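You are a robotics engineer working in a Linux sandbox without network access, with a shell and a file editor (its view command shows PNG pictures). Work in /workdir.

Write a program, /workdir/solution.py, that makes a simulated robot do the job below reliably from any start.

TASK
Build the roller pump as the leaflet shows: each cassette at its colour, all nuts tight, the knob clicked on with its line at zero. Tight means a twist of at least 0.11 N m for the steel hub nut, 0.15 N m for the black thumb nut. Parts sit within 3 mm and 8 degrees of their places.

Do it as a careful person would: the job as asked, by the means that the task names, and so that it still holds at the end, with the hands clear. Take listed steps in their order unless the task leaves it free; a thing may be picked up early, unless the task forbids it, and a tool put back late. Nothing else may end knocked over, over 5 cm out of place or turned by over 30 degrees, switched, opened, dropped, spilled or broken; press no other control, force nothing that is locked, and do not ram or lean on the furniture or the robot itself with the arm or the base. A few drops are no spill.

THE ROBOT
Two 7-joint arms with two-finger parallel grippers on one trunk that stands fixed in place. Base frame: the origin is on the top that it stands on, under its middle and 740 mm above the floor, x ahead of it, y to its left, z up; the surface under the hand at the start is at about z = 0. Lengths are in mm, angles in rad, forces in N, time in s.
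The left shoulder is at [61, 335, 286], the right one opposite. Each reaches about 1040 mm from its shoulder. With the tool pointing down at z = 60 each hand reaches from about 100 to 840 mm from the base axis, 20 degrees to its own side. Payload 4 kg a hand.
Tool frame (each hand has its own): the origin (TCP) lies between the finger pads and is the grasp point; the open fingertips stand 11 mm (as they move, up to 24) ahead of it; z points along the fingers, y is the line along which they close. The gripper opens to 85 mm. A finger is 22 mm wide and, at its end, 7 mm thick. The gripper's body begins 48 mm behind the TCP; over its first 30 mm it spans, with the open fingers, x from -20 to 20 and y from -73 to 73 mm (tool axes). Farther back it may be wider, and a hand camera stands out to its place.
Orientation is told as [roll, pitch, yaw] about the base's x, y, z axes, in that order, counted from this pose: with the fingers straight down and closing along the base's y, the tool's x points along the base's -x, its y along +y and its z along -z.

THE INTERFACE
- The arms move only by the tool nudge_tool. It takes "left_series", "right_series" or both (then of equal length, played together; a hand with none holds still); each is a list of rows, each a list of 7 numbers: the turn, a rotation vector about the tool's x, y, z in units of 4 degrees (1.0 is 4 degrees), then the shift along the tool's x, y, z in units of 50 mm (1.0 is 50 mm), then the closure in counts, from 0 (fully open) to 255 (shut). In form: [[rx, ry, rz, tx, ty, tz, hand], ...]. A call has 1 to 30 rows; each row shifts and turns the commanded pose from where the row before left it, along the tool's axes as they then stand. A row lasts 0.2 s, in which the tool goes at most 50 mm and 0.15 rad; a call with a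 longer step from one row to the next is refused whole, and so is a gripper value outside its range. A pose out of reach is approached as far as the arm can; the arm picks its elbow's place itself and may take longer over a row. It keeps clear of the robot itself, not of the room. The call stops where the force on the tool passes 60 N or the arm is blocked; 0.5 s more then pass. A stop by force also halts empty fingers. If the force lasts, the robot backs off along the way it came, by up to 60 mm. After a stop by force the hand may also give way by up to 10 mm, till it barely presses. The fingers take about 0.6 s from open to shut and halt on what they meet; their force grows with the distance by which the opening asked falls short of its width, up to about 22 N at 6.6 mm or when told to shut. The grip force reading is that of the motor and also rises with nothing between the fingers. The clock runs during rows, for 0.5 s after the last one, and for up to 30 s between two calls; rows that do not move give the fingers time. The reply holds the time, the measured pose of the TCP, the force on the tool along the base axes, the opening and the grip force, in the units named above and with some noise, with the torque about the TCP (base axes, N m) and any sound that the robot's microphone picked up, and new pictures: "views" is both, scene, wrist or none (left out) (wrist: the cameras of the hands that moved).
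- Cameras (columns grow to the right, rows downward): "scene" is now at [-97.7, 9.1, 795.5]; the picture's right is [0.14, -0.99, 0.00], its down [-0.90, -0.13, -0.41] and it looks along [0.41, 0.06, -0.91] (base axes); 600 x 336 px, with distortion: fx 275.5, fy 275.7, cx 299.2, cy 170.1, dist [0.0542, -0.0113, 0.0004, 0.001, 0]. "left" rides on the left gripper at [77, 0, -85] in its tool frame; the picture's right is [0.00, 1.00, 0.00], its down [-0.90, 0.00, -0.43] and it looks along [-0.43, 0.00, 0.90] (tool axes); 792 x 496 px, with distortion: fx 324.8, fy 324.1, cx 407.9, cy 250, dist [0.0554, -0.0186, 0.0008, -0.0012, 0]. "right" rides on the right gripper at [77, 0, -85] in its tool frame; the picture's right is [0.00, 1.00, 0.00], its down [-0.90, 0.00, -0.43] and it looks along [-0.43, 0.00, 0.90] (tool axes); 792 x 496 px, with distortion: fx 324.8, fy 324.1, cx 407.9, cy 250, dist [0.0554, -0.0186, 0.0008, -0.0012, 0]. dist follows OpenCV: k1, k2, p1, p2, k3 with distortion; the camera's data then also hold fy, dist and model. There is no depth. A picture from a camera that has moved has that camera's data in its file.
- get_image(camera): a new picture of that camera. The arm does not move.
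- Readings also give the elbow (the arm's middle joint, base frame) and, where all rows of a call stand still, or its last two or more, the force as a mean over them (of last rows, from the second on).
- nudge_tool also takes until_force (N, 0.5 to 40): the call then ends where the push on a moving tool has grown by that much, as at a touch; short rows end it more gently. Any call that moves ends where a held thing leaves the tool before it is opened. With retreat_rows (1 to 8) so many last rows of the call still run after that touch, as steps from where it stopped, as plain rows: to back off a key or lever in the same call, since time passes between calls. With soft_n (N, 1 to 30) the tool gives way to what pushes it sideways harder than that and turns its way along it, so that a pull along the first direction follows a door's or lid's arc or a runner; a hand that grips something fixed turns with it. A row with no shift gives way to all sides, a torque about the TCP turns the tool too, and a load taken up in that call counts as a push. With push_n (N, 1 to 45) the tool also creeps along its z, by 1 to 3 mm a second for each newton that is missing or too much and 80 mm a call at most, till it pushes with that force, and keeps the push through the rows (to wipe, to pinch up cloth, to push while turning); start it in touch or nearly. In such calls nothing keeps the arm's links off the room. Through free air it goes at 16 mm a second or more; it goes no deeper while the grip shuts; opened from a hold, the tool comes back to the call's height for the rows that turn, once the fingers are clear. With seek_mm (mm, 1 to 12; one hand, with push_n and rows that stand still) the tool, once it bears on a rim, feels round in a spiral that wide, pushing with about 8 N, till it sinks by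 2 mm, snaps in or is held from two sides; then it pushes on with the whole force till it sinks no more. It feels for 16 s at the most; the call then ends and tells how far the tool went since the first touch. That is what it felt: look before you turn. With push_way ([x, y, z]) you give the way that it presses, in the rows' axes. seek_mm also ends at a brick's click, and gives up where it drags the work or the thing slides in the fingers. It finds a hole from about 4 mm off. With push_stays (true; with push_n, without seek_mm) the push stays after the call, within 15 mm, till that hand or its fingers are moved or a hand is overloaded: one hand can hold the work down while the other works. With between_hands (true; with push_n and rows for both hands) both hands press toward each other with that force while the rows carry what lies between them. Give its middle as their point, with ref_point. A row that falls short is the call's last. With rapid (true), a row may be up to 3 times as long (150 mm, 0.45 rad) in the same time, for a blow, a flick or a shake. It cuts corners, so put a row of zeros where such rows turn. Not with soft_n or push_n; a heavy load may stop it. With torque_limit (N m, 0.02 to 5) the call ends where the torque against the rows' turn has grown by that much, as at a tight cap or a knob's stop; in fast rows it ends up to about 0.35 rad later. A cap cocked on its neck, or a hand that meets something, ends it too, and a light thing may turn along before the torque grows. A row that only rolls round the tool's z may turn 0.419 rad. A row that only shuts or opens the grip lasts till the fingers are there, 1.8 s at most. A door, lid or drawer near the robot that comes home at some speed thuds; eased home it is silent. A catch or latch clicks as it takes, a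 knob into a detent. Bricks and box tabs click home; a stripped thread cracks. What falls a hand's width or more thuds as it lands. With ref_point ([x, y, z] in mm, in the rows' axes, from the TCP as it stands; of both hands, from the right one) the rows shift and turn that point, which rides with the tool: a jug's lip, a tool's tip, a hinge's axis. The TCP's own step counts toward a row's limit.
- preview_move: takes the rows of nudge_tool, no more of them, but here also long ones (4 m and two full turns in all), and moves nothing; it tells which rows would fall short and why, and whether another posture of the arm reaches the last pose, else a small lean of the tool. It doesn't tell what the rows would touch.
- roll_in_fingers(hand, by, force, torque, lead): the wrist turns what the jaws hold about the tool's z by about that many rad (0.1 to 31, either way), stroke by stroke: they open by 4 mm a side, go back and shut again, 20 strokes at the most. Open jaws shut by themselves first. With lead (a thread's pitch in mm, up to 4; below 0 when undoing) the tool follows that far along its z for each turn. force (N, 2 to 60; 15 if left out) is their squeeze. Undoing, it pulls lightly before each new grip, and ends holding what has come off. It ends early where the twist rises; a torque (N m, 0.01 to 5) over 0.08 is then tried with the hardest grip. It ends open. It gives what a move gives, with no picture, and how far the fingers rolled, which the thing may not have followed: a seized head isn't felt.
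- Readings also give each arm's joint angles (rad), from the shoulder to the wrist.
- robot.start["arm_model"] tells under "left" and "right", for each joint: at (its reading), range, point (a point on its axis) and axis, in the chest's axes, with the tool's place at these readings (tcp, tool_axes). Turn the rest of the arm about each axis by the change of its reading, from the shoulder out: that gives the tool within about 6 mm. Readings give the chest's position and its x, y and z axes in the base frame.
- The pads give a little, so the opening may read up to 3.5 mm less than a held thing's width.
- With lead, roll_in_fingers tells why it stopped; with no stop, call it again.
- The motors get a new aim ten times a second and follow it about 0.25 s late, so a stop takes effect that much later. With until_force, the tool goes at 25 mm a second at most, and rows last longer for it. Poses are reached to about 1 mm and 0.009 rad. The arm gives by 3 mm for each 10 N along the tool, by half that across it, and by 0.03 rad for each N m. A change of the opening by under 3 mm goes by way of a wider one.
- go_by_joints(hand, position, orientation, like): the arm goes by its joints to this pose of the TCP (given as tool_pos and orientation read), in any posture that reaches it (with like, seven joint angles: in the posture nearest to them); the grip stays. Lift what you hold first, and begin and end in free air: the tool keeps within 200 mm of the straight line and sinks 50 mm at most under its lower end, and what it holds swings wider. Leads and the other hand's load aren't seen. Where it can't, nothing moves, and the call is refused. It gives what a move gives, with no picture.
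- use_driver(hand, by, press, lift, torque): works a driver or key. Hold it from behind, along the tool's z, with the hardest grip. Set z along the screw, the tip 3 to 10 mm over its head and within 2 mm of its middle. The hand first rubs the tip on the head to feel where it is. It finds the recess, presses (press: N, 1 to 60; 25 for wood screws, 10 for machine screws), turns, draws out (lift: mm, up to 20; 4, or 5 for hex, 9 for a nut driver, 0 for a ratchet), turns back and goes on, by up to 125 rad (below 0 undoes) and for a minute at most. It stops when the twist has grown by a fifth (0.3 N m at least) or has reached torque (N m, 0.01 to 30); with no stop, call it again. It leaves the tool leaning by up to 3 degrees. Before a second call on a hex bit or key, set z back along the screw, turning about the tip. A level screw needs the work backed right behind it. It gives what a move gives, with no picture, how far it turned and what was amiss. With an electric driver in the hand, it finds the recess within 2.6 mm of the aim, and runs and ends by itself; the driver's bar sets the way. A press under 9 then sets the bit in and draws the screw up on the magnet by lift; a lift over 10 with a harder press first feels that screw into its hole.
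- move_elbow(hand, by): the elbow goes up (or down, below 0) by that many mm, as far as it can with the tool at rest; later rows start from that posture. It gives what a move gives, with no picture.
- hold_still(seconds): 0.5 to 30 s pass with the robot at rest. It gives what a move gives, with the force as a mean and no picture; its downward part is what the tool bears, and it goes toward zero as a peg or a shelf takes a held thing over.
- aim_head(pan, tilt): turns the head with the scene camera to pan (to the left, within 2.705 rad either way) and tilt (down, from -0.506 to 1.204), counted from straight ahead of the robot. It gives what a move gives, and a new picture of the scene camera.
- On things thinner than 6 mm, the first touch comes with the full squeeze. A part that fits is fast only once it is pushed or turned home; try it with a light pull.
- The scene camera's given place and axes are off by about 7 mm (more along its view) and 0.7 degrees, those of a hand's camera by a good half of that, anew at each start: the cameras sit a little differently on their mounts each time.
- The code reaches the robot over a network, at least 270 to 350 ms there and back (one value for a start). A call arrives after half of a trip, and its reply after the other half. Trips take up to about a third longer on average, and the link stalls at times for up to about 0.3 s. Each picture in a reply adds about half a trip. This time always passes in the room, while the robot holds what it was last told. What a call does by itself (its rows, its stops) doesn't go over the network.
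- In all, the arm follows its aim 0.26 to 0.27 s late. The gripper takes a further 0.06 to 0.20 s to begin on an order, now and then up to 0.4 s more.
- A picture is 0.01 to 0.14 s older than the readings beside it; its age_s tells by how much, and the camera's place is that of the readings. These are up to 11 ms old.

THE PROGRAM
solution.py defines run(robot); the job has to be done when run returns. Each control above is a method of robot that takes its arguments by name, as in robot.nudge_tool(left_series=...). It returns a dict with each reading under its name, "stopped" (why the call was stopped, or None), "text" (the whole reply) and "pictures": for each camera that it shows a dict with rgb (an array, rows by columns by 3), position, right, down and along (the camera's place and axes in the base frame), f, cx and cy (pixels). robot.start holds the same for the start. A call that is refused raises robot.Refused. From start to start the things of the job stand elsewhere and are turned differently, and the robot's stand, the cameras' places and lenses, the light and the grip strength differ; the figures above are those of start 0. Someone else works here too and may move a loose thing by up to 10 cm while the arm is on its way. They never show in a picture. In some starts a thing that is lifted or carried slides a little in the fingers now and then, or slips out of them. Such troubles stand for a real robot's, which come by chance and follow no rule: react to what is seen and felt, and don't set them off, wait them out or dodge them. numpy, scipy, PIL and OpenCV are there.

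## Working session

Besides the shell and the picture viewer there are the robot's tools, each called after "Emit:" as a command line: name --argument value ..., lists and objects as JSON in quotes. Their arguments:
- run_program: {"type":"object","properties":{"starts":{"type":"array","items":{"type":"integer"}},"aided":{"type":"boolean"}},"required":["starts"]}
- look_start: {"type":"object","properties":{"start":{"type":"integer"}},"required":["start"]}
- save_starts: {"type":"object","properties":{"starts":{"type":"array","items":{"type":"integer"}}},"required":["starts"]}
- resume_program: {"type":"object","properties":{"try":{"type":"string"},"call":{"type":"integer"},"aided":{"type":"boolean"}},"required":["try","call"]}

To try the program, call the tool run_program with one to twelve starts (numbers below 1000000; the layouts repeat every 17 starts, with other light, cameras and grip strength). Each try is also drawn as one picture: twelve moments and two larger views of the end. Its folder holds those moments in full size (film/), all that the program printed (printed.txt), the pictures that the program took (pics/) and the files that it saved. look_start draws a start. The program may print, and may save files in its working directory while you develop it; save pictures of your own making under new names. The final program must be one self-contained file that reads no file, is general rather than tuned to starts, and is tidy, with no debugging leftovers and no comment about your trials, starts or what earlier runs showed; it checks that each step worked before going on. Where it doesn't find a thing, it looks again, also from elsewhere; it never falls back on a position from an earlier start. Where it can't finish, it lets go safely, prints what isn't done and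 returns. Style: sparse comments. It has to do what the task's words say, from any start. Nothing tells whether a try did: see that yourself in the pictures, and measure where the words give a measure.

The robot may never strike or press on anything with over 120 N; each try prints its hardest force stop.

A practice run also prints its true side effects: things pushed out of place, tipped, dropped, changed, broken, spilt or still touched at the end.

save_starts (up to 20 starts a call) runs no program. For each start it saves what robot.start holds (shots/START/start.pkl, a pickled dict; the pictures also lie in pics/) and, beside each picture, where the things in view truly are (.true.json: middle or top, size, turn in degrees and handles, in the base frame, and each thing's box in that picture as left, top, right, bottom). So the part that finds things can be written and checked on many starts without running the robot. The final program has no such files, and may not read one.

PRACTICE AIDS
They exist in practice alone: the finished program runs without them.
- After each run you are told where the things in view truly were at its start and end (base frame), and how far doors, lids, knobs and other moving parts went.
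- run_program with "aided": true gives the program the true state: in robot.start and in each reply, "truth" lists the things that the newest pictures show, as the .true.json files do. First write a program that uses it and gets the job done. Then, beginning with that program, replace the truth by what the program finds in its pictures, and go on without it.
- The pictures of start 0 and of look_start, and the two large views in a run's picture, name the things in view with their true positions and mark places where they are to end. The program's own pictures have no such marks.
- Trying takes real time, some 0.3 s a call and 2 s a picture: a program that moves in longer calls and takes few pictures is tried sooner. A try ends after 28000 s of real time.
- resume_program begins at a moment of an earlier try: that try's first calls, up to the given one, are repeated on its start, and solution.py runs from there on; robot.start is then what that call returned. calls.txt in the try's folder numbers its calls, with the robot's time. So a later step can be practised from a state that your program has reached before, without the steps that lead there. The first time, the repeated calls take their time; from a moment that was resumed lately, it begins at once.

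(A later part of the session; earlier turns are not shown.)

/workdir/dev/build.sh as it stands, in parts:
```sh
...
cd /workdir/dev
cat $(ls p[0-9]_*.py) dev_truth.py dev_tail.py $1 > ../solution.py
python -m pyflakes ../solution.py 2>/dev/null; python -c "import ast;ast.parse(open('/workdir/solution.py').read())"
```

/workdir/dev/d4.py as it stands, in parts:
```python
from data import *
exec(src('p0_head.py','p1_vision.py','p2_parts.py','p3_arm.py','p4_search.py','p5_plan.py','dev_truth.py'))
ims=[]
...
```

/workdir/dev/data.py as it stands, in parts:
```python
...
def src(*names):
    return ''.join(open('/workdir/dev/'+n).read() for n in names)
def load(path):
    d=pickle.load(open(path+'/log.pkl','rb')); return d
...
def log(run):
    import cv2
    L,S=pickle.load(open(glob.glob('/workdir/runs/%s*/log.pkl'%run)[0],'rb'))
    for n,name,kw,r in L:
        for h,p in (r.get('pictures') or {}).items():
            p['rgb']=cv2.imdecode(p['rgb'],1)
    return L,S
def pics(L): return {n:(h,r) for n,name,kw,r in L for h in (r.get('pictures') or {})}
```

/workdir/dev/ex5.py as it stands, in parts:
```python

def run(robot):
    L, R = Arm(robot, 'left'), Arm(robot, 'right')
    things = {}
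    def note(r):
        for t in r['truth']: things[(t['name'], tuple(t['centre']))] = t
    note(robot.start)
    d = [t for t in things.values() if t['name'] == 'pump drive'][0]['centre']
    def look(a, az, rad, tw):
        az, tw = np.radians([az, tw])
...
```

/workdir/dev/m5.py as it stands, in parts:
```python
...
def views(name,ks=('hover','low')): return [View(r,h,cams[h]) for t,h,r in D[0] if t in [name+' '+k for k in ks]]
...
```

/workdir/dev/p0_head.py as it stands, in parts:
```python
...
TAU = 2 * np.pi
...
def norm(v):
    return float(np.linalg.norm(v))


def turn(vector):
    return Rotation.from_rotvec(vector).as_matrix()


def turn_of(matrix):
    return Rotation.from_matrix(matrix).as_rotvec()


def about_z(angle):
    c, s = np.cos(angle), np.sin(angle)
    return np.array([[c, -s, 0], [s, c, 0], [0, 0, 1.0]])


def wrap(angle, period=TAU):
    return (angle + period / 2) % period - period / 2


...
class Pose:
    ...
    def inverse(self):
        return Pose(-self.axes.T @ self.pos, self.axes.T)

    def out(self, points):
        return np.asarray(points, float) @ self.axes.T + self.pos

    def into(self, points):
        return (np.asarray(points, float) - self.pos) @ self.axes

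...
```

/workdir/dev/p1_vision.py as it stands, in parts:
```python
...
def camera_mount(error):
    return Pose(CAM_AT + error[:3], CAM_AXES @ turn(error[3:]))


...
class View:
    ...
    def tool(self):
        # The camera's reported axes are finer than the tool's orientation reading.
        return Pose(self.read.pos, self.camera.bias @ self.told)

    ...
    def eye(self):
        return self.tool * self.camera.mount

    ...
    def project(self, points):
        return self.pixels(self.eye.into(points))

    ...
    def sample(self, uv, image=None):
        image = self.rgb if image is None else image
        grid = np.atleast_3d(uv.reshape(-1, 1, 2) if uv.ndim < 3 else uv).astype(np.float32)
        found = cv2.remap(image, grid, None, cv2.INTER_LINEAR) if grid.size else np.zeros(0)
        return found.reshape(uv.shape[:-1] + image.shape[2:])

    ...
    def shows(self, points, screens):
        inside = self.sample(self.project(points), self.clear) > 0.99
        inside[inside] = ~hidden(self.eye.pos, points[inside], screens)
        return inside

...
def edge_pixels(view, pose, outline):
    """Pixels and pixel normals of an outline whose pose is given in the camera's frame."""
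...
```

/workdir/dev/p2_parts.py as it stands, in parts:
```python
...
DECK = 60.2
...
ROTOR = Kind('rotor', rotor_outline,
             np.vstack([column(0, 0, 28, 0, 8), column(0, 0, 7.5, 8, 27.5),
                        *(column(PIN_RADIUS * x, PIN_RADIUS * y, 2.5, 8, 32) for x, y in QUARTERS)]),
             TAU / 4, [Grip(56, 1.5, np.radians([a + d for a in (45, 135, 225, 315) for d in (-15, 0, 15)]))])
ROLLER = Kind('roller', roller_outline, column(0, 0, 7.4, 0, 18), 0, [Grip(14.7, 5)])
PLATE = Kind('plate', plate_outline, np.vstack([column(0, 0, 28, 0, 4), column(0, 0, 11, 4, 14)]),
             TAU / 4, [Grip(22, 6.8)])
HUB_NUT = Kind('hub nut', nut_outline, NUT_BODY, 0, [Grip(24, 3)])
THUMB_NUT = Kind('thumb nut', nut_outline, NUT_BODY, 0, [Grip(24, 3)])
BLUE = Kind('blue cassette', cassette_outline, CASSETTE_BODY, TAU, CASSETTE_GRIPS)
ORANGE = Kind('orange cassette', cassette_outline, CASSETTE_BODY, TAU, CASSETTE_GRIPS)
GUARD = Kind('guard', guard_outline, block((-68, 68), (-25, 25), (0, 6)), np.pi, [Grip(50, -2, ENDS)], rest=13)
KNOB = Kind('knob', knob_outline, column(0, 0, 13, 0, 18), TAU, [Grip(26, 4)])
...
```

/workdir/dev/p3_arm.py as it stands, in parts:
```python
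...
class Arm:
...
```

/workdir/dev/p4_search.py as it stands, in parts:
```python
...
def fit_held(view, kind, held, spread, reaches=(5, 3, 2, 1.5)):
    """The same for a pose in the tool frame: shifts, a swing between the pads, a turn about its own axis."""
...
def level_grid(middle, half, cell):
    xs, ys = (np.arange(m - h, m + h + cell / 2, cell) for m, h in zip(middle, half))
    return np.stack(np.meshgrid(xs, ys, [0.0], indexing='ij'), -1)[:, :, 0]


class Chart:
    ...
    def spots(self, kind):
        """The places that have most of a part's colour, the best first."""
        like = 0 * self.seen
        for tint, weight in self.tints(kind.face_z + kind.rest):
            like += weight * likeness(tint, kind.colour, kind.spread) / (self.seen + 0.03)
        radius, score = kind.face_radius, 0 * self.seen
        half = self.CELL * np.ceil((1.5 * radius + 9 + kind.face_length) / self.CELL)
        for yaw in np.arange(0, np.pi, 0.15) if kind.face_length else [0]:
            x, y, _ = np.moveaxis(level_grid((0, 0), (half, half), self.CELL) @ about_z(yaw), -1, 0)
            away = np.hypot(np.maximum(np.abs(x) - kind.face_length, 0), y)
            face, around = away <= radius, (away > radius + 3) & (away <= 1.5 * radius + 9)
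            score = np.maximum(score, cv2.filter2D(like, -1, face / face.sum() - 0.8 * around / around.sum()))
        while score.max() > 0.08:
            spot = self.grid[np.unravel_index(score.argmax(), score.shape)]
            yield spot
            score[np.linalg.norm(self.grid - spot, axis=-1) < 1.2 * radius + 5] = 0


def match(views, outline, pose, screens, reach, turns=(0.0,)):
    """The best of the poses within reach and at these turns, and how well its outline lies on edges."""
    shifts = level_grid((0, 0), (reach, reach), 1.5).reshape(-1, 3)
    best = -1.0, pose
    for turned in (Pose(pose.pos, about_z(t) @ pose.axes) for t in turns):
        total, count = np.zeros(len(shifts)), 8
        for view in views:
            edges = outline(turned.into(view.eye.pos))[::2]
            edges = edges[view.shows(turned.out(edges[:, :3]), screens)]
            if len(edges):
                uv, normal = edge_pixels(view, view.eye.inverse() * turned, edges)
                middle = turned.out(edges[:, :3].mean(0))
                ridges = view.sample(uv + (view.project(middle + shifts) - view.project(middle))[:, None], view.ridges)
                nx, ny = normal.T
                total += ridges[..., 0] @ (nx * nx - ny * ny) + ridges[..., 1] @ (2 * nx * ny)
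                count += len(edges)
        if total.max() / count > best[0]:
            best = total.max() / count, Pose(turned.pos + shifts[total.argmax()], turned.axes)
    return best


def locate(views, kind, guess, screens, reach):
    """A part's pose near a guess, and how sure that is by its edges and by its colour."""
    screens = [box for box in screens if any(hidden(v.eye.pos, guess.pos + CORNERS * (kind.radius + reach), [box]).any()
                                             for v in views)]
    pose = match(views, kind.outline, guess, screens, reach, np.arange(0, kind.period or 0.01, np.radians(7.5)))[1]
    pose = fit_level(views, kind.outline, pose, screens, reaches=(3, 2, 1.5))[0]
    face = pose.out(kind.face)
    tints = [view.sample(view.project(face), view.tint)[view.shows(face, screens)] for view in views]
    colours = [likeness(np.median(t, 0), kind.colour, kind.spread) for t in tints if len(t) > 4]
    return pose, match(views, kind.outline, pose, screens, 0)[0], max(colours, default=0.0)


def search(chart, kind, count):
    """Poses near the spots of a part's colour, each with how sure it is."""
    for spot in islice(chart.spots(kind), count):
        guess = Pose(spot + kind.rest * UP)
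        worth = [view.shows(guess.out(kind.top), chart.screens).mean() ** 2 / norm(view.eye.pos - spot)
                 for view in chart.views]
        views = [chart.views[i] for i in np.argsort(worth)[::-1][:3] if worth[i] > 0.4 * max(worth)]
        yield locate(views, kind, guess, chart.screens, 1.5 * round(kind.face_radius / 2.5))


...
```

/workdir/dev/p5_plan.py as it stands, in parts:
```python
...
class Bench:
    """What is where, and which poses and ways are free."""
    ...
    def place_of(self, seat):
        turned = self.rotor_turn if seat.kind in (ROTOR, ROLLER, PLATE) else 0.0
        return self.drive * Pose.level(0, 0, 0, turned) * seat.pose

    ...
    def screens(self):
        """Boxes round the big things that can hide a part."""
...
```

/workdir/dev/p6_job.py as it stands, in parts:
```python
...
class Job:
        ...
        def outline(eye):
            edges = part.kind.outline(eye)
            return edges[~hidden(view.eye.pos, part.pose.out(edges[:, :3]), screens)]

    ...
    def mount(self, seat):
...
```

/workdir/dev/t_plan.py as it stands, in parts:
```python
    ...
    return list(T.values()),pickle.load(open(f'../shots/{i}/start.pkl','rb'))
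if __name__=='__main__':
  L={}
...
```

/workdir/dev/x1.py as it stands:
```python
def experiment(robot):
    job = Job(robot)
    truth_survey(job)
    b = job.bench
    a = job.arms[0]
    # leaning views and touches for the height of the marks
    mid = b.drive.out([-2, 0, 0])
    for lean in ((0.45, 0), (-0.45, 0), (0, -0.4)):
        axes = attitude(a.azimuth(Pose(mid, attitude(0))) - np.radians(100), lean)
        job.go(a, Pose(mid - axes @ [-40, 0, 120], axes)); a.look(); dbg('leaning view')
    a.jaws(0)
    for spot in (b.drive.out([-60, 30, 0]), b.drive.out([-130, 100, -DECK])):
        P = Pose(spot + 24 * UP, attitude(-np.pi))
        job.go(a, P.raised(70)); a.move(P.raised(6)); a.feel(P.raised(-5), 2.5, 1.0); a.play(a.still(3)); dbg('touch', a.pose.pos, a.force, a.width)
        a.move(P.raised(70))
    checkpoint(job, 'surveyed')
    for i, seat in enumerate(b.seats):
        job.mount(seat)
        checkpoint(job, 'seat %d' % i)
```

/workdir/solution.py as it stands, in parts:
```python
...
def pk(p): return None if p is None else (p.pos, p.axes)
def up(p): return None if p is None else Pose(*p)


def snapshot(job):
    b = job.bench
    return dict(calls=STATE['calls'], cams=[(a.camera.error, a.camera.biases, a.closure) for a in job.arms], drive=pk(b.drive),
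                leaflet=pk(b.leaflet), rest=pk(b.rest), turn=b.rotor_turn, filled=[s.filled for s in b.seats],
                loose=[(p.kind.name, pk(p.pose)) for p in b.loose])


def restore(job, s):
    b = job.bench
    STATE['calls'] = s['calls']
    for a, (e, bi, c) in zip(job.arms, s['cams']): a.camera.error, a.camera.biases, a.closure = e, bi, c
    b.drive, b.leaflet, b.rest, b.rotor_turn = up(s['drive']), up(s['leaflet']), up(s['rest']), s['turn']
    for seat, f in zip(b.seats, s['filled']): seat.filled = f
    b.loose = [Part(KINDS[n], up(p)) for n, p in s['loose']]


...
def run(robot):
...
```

View /tmp/a.png

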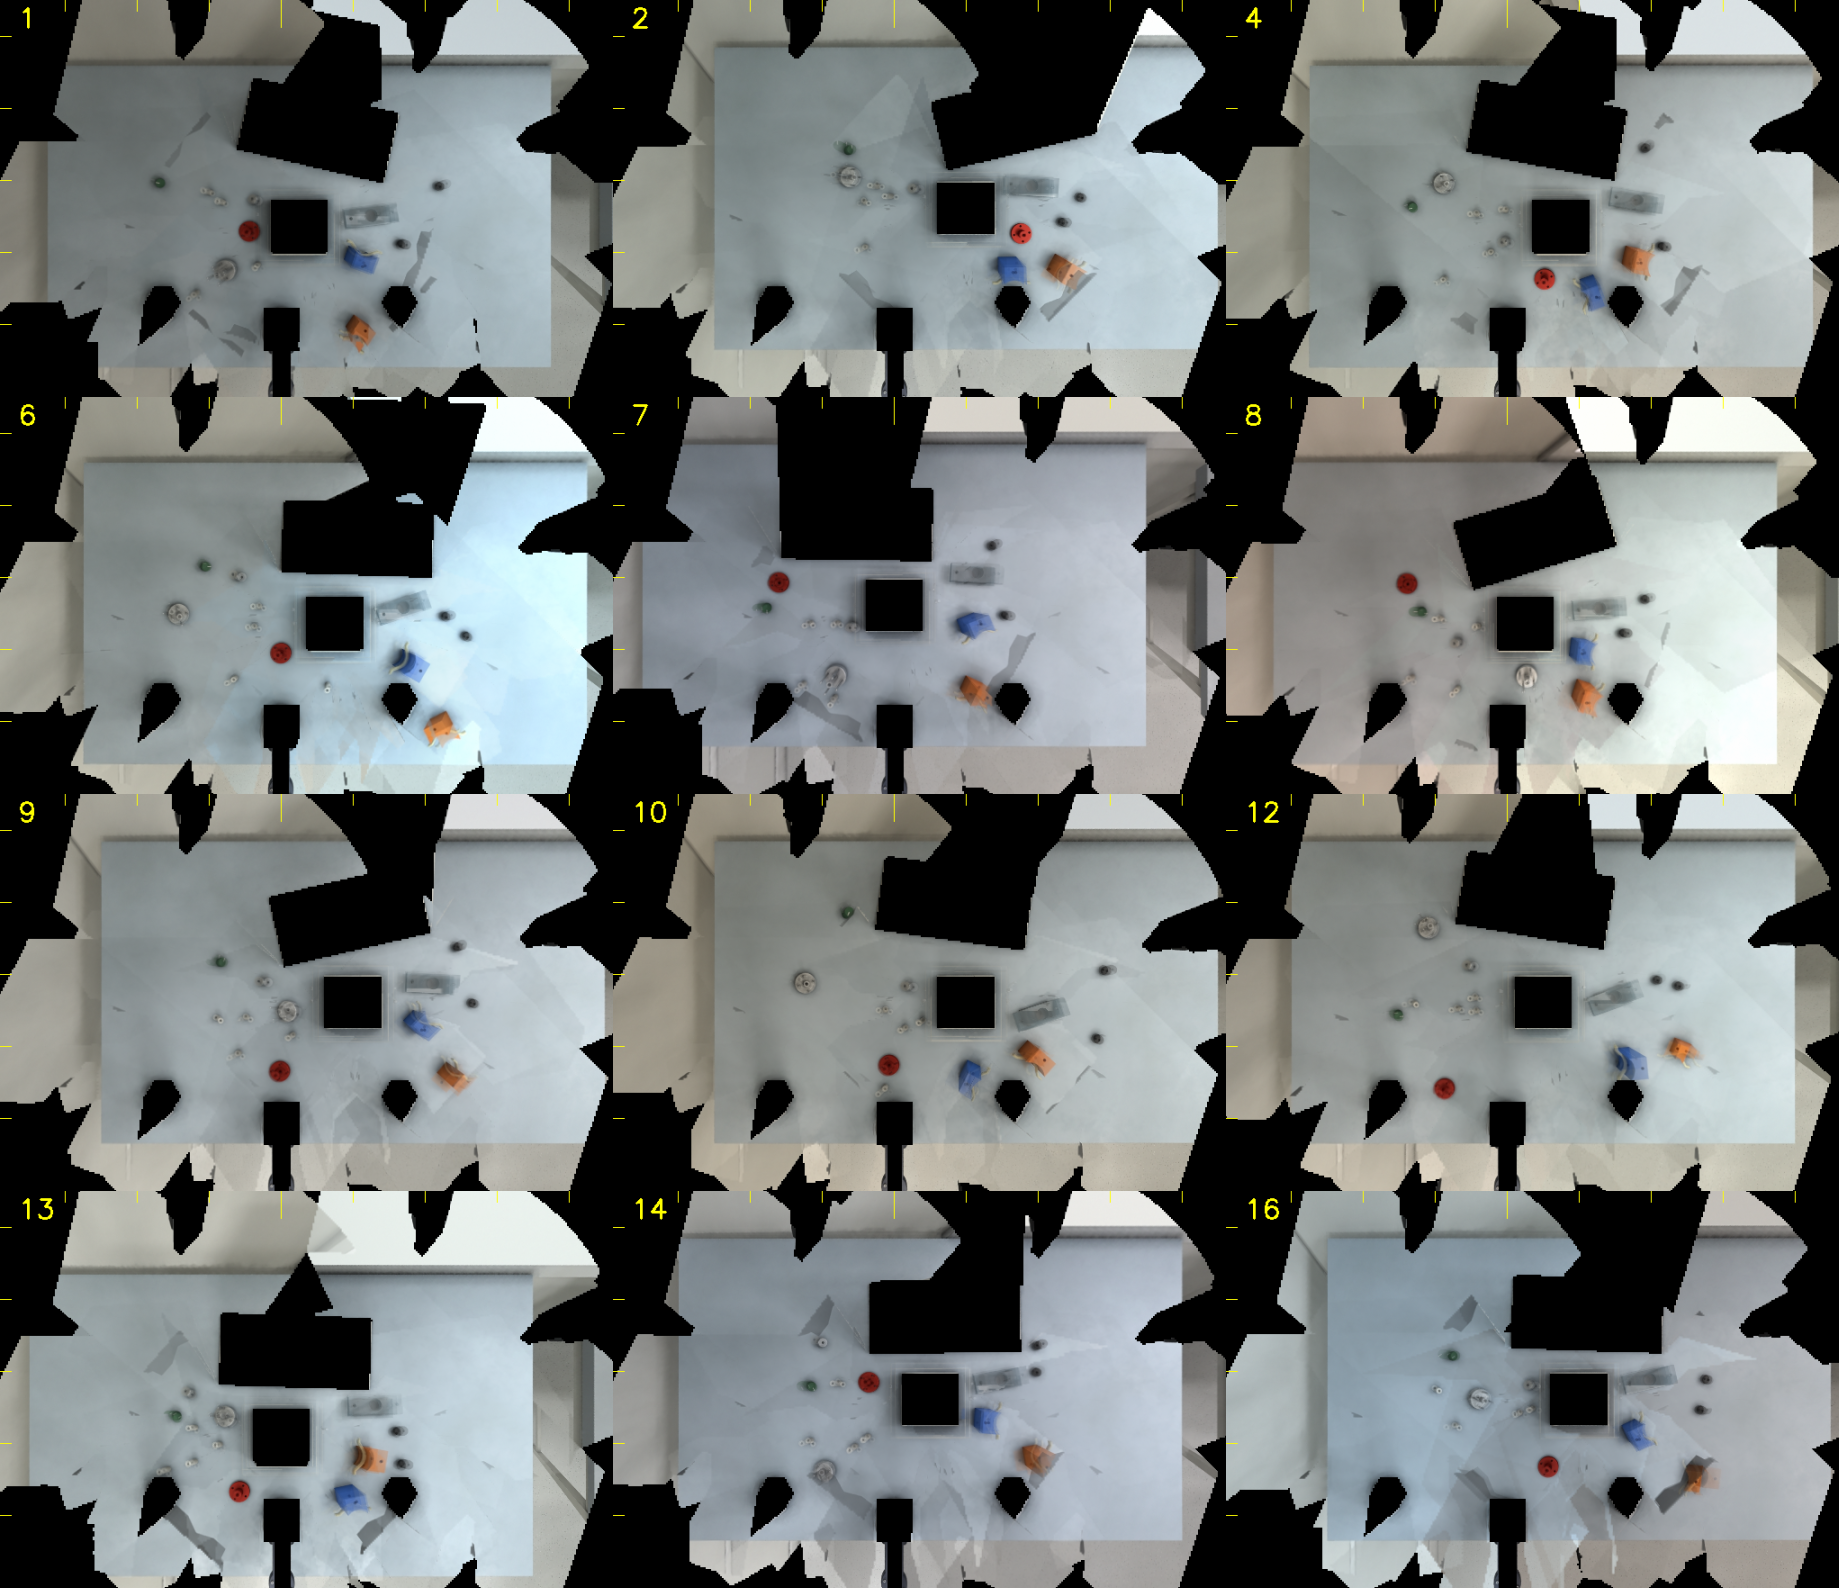

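```bash
cd /workdir/dev && python - <<'E'
s=open('p4_search.py').read()
i=s.index('def match'); j=s.index('def locate')
s=s[:i]+'''def match(views, outline, poses, screens=(), shifts=np.zeros((1, 3))):
    """How well an outline lies on edges at the best of these poses and shifts, and that pose."""
    best = -1.0, None
    for pose in poses:
        total, count = np.zeros(len(shifts)), 8
        for view in views:
            edges = outline(pose.into(view.eye.pos))[::2]
            edges = edges[view.shows(pose.out(edges[:, :3]), screens)]
            if len(edges):
                uv, normal = edge_pixels(view, view.eye.inverse() * pose, edges)
                middle = pose.out(edges[:, :3].mean(0))
                ridges = view.sample(uv + (view.project(middle + shifts) - view.project(middle))[:, None], view.ridges)
                nx, ny = normal.T
                total += ridges[..., 0] @ (nx * nx - ny * ny) + ridges[..., 1] @ (2 * nx * ny)
                count += len(edges)
        if total.max() / count > best[0]:
            best = total.max() / count, Pose(pose.pos + shifts[total.argmax()], pose.axes)
    return best


'''+s[j:]
s=s.replace('''    pose = match(views, kind.outline, guess, screens, reach, np.arange(0, kind.period or 0.01, np.radians(7.5)))[1]
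''','''    pixel = min(norm(view.eye.pos - guess.pos) for view in views) / views[0].lens[0, 0]
    turns = wrap(np.arange(0, kind.period or 0.01, np.radians(7.5 if pixel > 1 else 5)), kind.period or TAU)
    poses = [Pose(guess.pos, about_z(t) @ guess.axes) for t in turns]
    pose = match(views, kind.outline, poses, screens, level_grid((0, 0), (reach, reach), 1.3 * pixel).reshape(-1, 3))[1]
''')
s=s.replace("match(views, kind.outline, pose, screens, 0)[0]","match(views, kind.outline, [pose], screens)[0]")
s=s.replace("1.5 * round(kind.face_radius / 2.5))","0.6 * kind.face_radius)")
s=s.replace('''    xs, ys = (np.arange(m - h, m + h + cell / 2, cell) for m, h in zip(middle, half))
''','''    xs, ys = (m + cell * np.arange(-np.ceil(h / cell), np.ceil(h / cell) + 1) for m, h in zip(middle, half))
''')
s=s.replace("half = self.CELL * np.ceil((1.5 * radius + 9 + kind.face_length) / self.CELL)","half = 1.5 * radius + 9 + kind.face_length")
open('p4_search.py','w').write(s)
s=open('dev_tail.py').read()
s=s.replace("(a.camera.error, a.camera.biases, a.closure)","(pk(a.camera.mount), a.camera.biases, a.closure)")
s=s.replace("for a, (e, bi, c) in zip(job.arms, s['cams']): a.camera.error, a.camera.biases, a.closure = e, bi, c","for a, (e, bi, c) in zip(job.arms, s['cams']):\n        a.camera.mount, a.camera.biases, a.closure = up(e) if len(e) == 2 else camera_mount(e), bi, c\n        a.camera.bias = turn(np.mean(bi, 0))")
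open('dev_tail.py','w').write(s)
E
cat > d5.py <<'E'
from data import *
import time
exec(src('p0_head.py','p1_vision.py','p2_parts.py','p3_arm.py','p4_search.py','p5_plan.py','dev_truth.py','dev_tail.py').replace('def run(','def run_('))
L8,S8=log('008'); L9,S9=log('009'); P={**pics(L8),**pics(L9)}
class Rb: start=pickle.load(open('../shots/0/start.pkl','rb'))
class J: pass
job=J(); job.arms=[Arm(Rb,'left'),Arm(Rb,'right')]; job.bench=b=Bench(job.arms)
restore(job,dict(S8)['surveyed']); b.drive.pos[2]=DECK
for a in job.arms: a.camera.mount.pos[2]+=0.8
cam={a.name:a.camera for a in job.arms}
def V(n): h,r=P[n]; return View(r,h,cam[h])
SEQ=[(ROTOR,50,52,55,58,65,69,72),(ROLLER,75,77,81,84,87,90,93),(ROLLER,97,99,103,106,111,114,117),(ROLLER,120,122,127,130,137,140,143),(ROLLER,147,149,153,156,161,164,167),
(PLATE,170,172,175,178,183,186,189),(HUB_NUT,192,194,198,201,205,207,216),(BLUE,220,222,227,230,235,238,241),(ORANGE,245,247,251,255,259,263,266),(GUARD,270,272,275,278,285,288,291),
(THUMB_NUT,294,296,300,303,307,309,318),(THUMB_NUT,321,323,327,330,335,337,346),(KNOB,350,352,356,359,366,369,372)]
if __name__=='__main__':
  for (kind,hov,low,shut,ab,st,pu,aft),seat in zip(SEQ,b.seats):
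    v=V(shut); part=min([p for p in b.loose if p.kind is kind],key=lambda p:norm(p.pose.pos-v.tool.pos)); out=[]
    for n in (hov,low):
        t0=time.time(); v=V(n); pose,e,c=locate([v],kind,part.pose,b.screens(),6); out.append('%.2f %.2f %s %.1f (%.1fs)'%(e,c,(pose.pos-part.pose.pos)[:2],np.degrees(pose.yaw-part.pose.yaw),time.time()-t0))
    print(kind.name,' | '.join(out))
    v=V(shut); known,sh=fit_held(v,kind,v.tool.inverse()*pose,[1.5,1.5,0.1,0.002,0.05])
    for n in (shut,ab,st,pu):
        v=V(n); now,sh=fit_held(v,kind,known,[3,1,3,0.1,0.05],(5,3,2,1.5,1.5)); print('      ',n,now.pos-known.pos,np.degrees(turn_of(now.axes@known.axes.T)),'%.2f %.2f'%(sh,match([v],kind.outline,[v.tool*now])[0]))
    v=V(aft); pose,e,c=locate([v],kind,b.place_of(seat),[],3); print('    seated %.2f %.2f'%(e,c),(b.place_of(seat).inverse()*pose).pos,np.degrees((b.place_of(seat).inverse()*pose).yaw).round(1))
E
python d5.py
```

```text
rotor 0.66 0.99 [-0.17 -0.2 ] -0.2 (0.3s) | 0.67 0.96 [-0.19 -0.1 ] -0.4 (0.3s)
       55 [-0.21 -0.   -0.05] [ 0.   -0.58 -0.01] 0.93 0.72
       58 [ 0.01  0.01 -0.21] [-0.   -0.42  0.  ] 0.89 0.65
       65 [ 0.01  0.   -0.23] [-0.   -0.45  0.03] 0.89 0.65
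       69 [-0.03 -0.05 -0.47] [-0.   -0.98  0.14] 0.79 0.48
    seated 0.38 0.85 [ 0.09 -0.1   0.  ] 0.1
roller 0.72 0.89 [-0.22  0.21] -0.0 (0.1s) | 0.43 0.16 [-0.29  0.24] -0.0 (0.1s)
       81 [-0.28 -0.01  0.8 ] [-0.    2.09 -0.  ] 0.73 0.33
       84 [-0.04 -0.01  0.54] [-0.    2.04 -0.  ] 0.79 0.35
       87 [-0.2  -0.01  0.66] [-0.    1.88 -0.  ] 0.79 0.37
       90 [-0.23 -0.04  0.71] [-0.    1.65 -0.  ] 0.61 0.27
    seated 0.57 0.13 [-0.54  0.09  0.  ] -0.0
roller 0.74 0.66 [-0.11 -0.37] -0.0 (0.1s) | 0.48 0.22 [ 0.02 -0.45] 0.0 (0.1s)
       103 [-0.12  0.04  0.61] [-0.    1.41 -0.  ] 0.77 0.37
       106 [-0.1  -0.    0.68] [-0.    1.46 -0.  ] 0.83 0.40
       111 [-0.42  0.    0.92] [-0.    0.99 -0.  ] 0.77 0.43
       114 [-0.16  0.04  0.12] [ 0.    0.42 -0.  ] 0.50 0.20
    seated 0.40 0.11 [ 0.45 -0.14  0.  ] -0.0
roller 0.74 0.62 [0.17 0.34] -0.0 (0.1s) | 0.48 0.16 [0.27 0.11] 0.0 (0.1s)
       127 [-0.36 -0.15  0.79] [-0.    1.08 -0.  ] 0.82 0.38
       130 [-0.15 -0.22  0.37] [-0.   0.7 -0. ] 0.71 0.32
       137 [ 0.05 -0.26  0.54] [-0.    1.81 -0.  ] 0.75 0.45
       140 [-0.48 -0.26  0.92] [-0.    2.23 -0.  ] 0.56 0.30
    seated 0.54 0.25 [0.66 0.5  0.  ] -0.0
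roller 0.73 0.96 [-0.15  0.42] -0.0 (0.1s) | 0.57 0.48 [0.05 0.39] -0.0 (0.1s)
       153 [-0.16  0.1   0.55] [-0.    1.53 -0.  ] 0.76 0.37
       156 [-0.18  0.13  0.91] [-0.    2.04 -0.  ] 0.87 0.47
       161 [0.01 0.12 0.8 ] [-0.    2.27 -0.  ] 0.85 0.38
       164 [-0.23  0.15  0.68] [-0.    0.92 -0.  ] 0.61 0.29
    seated 0.56 0.59 [-0.88  0.13  0.  ] -0.0
plate 0.82 0.86 [-0.11 -0.52] -0.0 (0.3s) | 0.78 0.96 [-0.43 -0.2 ] 0.0 (0.3s)
       175 [ 0.02  0.01 -0.11] [ 0.   -0.21 -0.28] 0.73 0.51
       178 [-0.27 -0.03  0.29] [ 0.   -0.31 -1.04] 0.67 0.53
       183 [-0.28 -0.01  0.29] [ 0.   -0.35 -1.02] 0.68 0.53
       186 [-1.33 -0.09  0.78] [-0.   -0.55  0.08] 0.64 0.44
    seated 0.75 0.71 [0.42 0.09 0.  ] 1.0
hub nut 0.51 0.87 [-0.1  -0.04] -0.0 (0.2s) | 0.56 0.92 [-0.67  0.1 ] 0.0 (0.2s)
       198 [-0.14 -0.01  0.19] [0.   0.16 0.  ] 0.91 0.52
       201 [ 0.25 -0.05 -0.15] [0.   1.01 0.  ] 0.96 0.63
       205 [ 0.15 -0.05 -0.06] [0.   0.89 0.  ] 0.95 0.59
       207 [ 0.07 -0.15 -0.12] [0.  0.9 0. ] 0.93 0.61
    seated 0.64 0.81 [-0.14  0.58  0.  ] -0.0
blue cassette 0.74 0.95 [-0.27  0.06] -0.5 (0.5s) | 0.77 0.99 [-0.21  0.  ] -0.4 (0.6s)
       227 [-0.51  0.06  0.72] [ 0.    0.09 -0.13] 0.97 0.79
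       230 [-0.57  0.03  0.78] [ 0.    0.11 -0.06] 0.95 0.81
       235 [-0.57  0.02  0.76] [ 0.    0.09 -0.04] 0.96 0.81
       238 [-0.04  0.01 -0.29] [ 0.   -0.22 -0.05] 0.80 0.64
    seated 0.65 0.98 [-0.87  0.22  0.  ] 0.4
orange cassette 0.80 0.87 [-0.13 -0.24] -0.1 (0.5s) | 0.79 0.97 [-0.45 -0.44] -0.1 (0.4s)
       251 [-0.23  0.02  0.24] [ 0.   -0.13 -0.04] 0.98 0.80
       255 [-0.12 -0.12  0.04] [-0.    0.06 -0.08] 0.86 0.77
       259 [-0.11 -0.12 -0.07] [-0.   -0.   -0.05] 0.80 0.74
       263 [-0.33 -0.08 -1.4 ] [ 0.   -1.33 -0.03] 0.76 0.67
    seated 0.70 0.67 [-0.22 -0.22  0.  ] 0.9
guard 0.65 0.99 [-0.34  0.65] 0.0 (0.4s) | 0.59 0.51 [-0.3   0.69] -0.2 (0.5s)
       275 [-0.06  0.01  0.3 ] [ 0.   -0.17 -0.08] 0.87 0.60
       278 [0.23 0.1  0.34] [ 0.   -0.18 -0.13] 0.77 0.63
       285 [0.24 0.11 0.31] [ 0.   -0.2  -0.11] 0.81 0.67
       288 [0.24 0.19 0.15] [-0.    0.01 -0.13] 0.66 0.52
    seated 0.55 0.00 [0.09 0.03 0.  ] -0.2
thumb nut 0.69 0.93 [-0.64 -0.55] 0.0 (0.1s) | 0.64 0.90 [-0.83 -0.71] 0.0 (0.1s)
       300 [-0.38 -0.02  0.48] [0.   0.34 0.  ] 0.93 0.64
       303 [-0.48 -0.03  0.57] [0.   0.13 0.  ] 0.97 0.68
       307 [-0.46 -0.02  0.51] [0.  0.1 0. ] 0.97 0.68
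       309 [-0.7  -0.03  0.15] [0.   0.11 0.  ] 0.98 0.68
    seated 0.70 0.72 [-0.05 -0.08  0.  ] 0.0
thumb nut 0.66 0.91 [-0.37  0.34] -0.0 (0.1s) | 0.62 0.77 [-0.5   0.13] 0.0 (0.1s)
       327 [-0.04  0.01  0.19] [0.   0.93 0.  ] 0.95 0.65
       330 [-0.02 -0.03  0.15] [0.   0.33 0.  ] 0.92 0.65
       335 [ 0.08 -0.02  0.03] [0.   0.34 0.  ] 0.93 0.64
       337 [-0.37  0.09 -0.06] [0.   0.28 0.  ] 0.96 0.68
    seated 0.70 0.99 [ 0.04 -0.49  0.  ] 0.0
knob 0.70 0.93 [-0.04 -0.53] -0.8 (0.3s) | 0.72 0.76 [ 0.2  -0.58] -0.5 (0.3s)
       356 [-0.02 -0.01  0.31] [0.   0.99 0.11] 0.92 0.71
       359 [-0.11 -0.02  0.47] [0.01 1.09 0.59] 0.90 0.69
       366 [-0.06 -0.01  0.42] [0.01 1.11 0.52] 0.92 0.71
       369 [ 0.48 -0.03 -0.27] [0.   0.18 0.05] 0.35 0.11
    seated 0.66 1.00 [-0.65 -0.67  0.  ] 0.8
```

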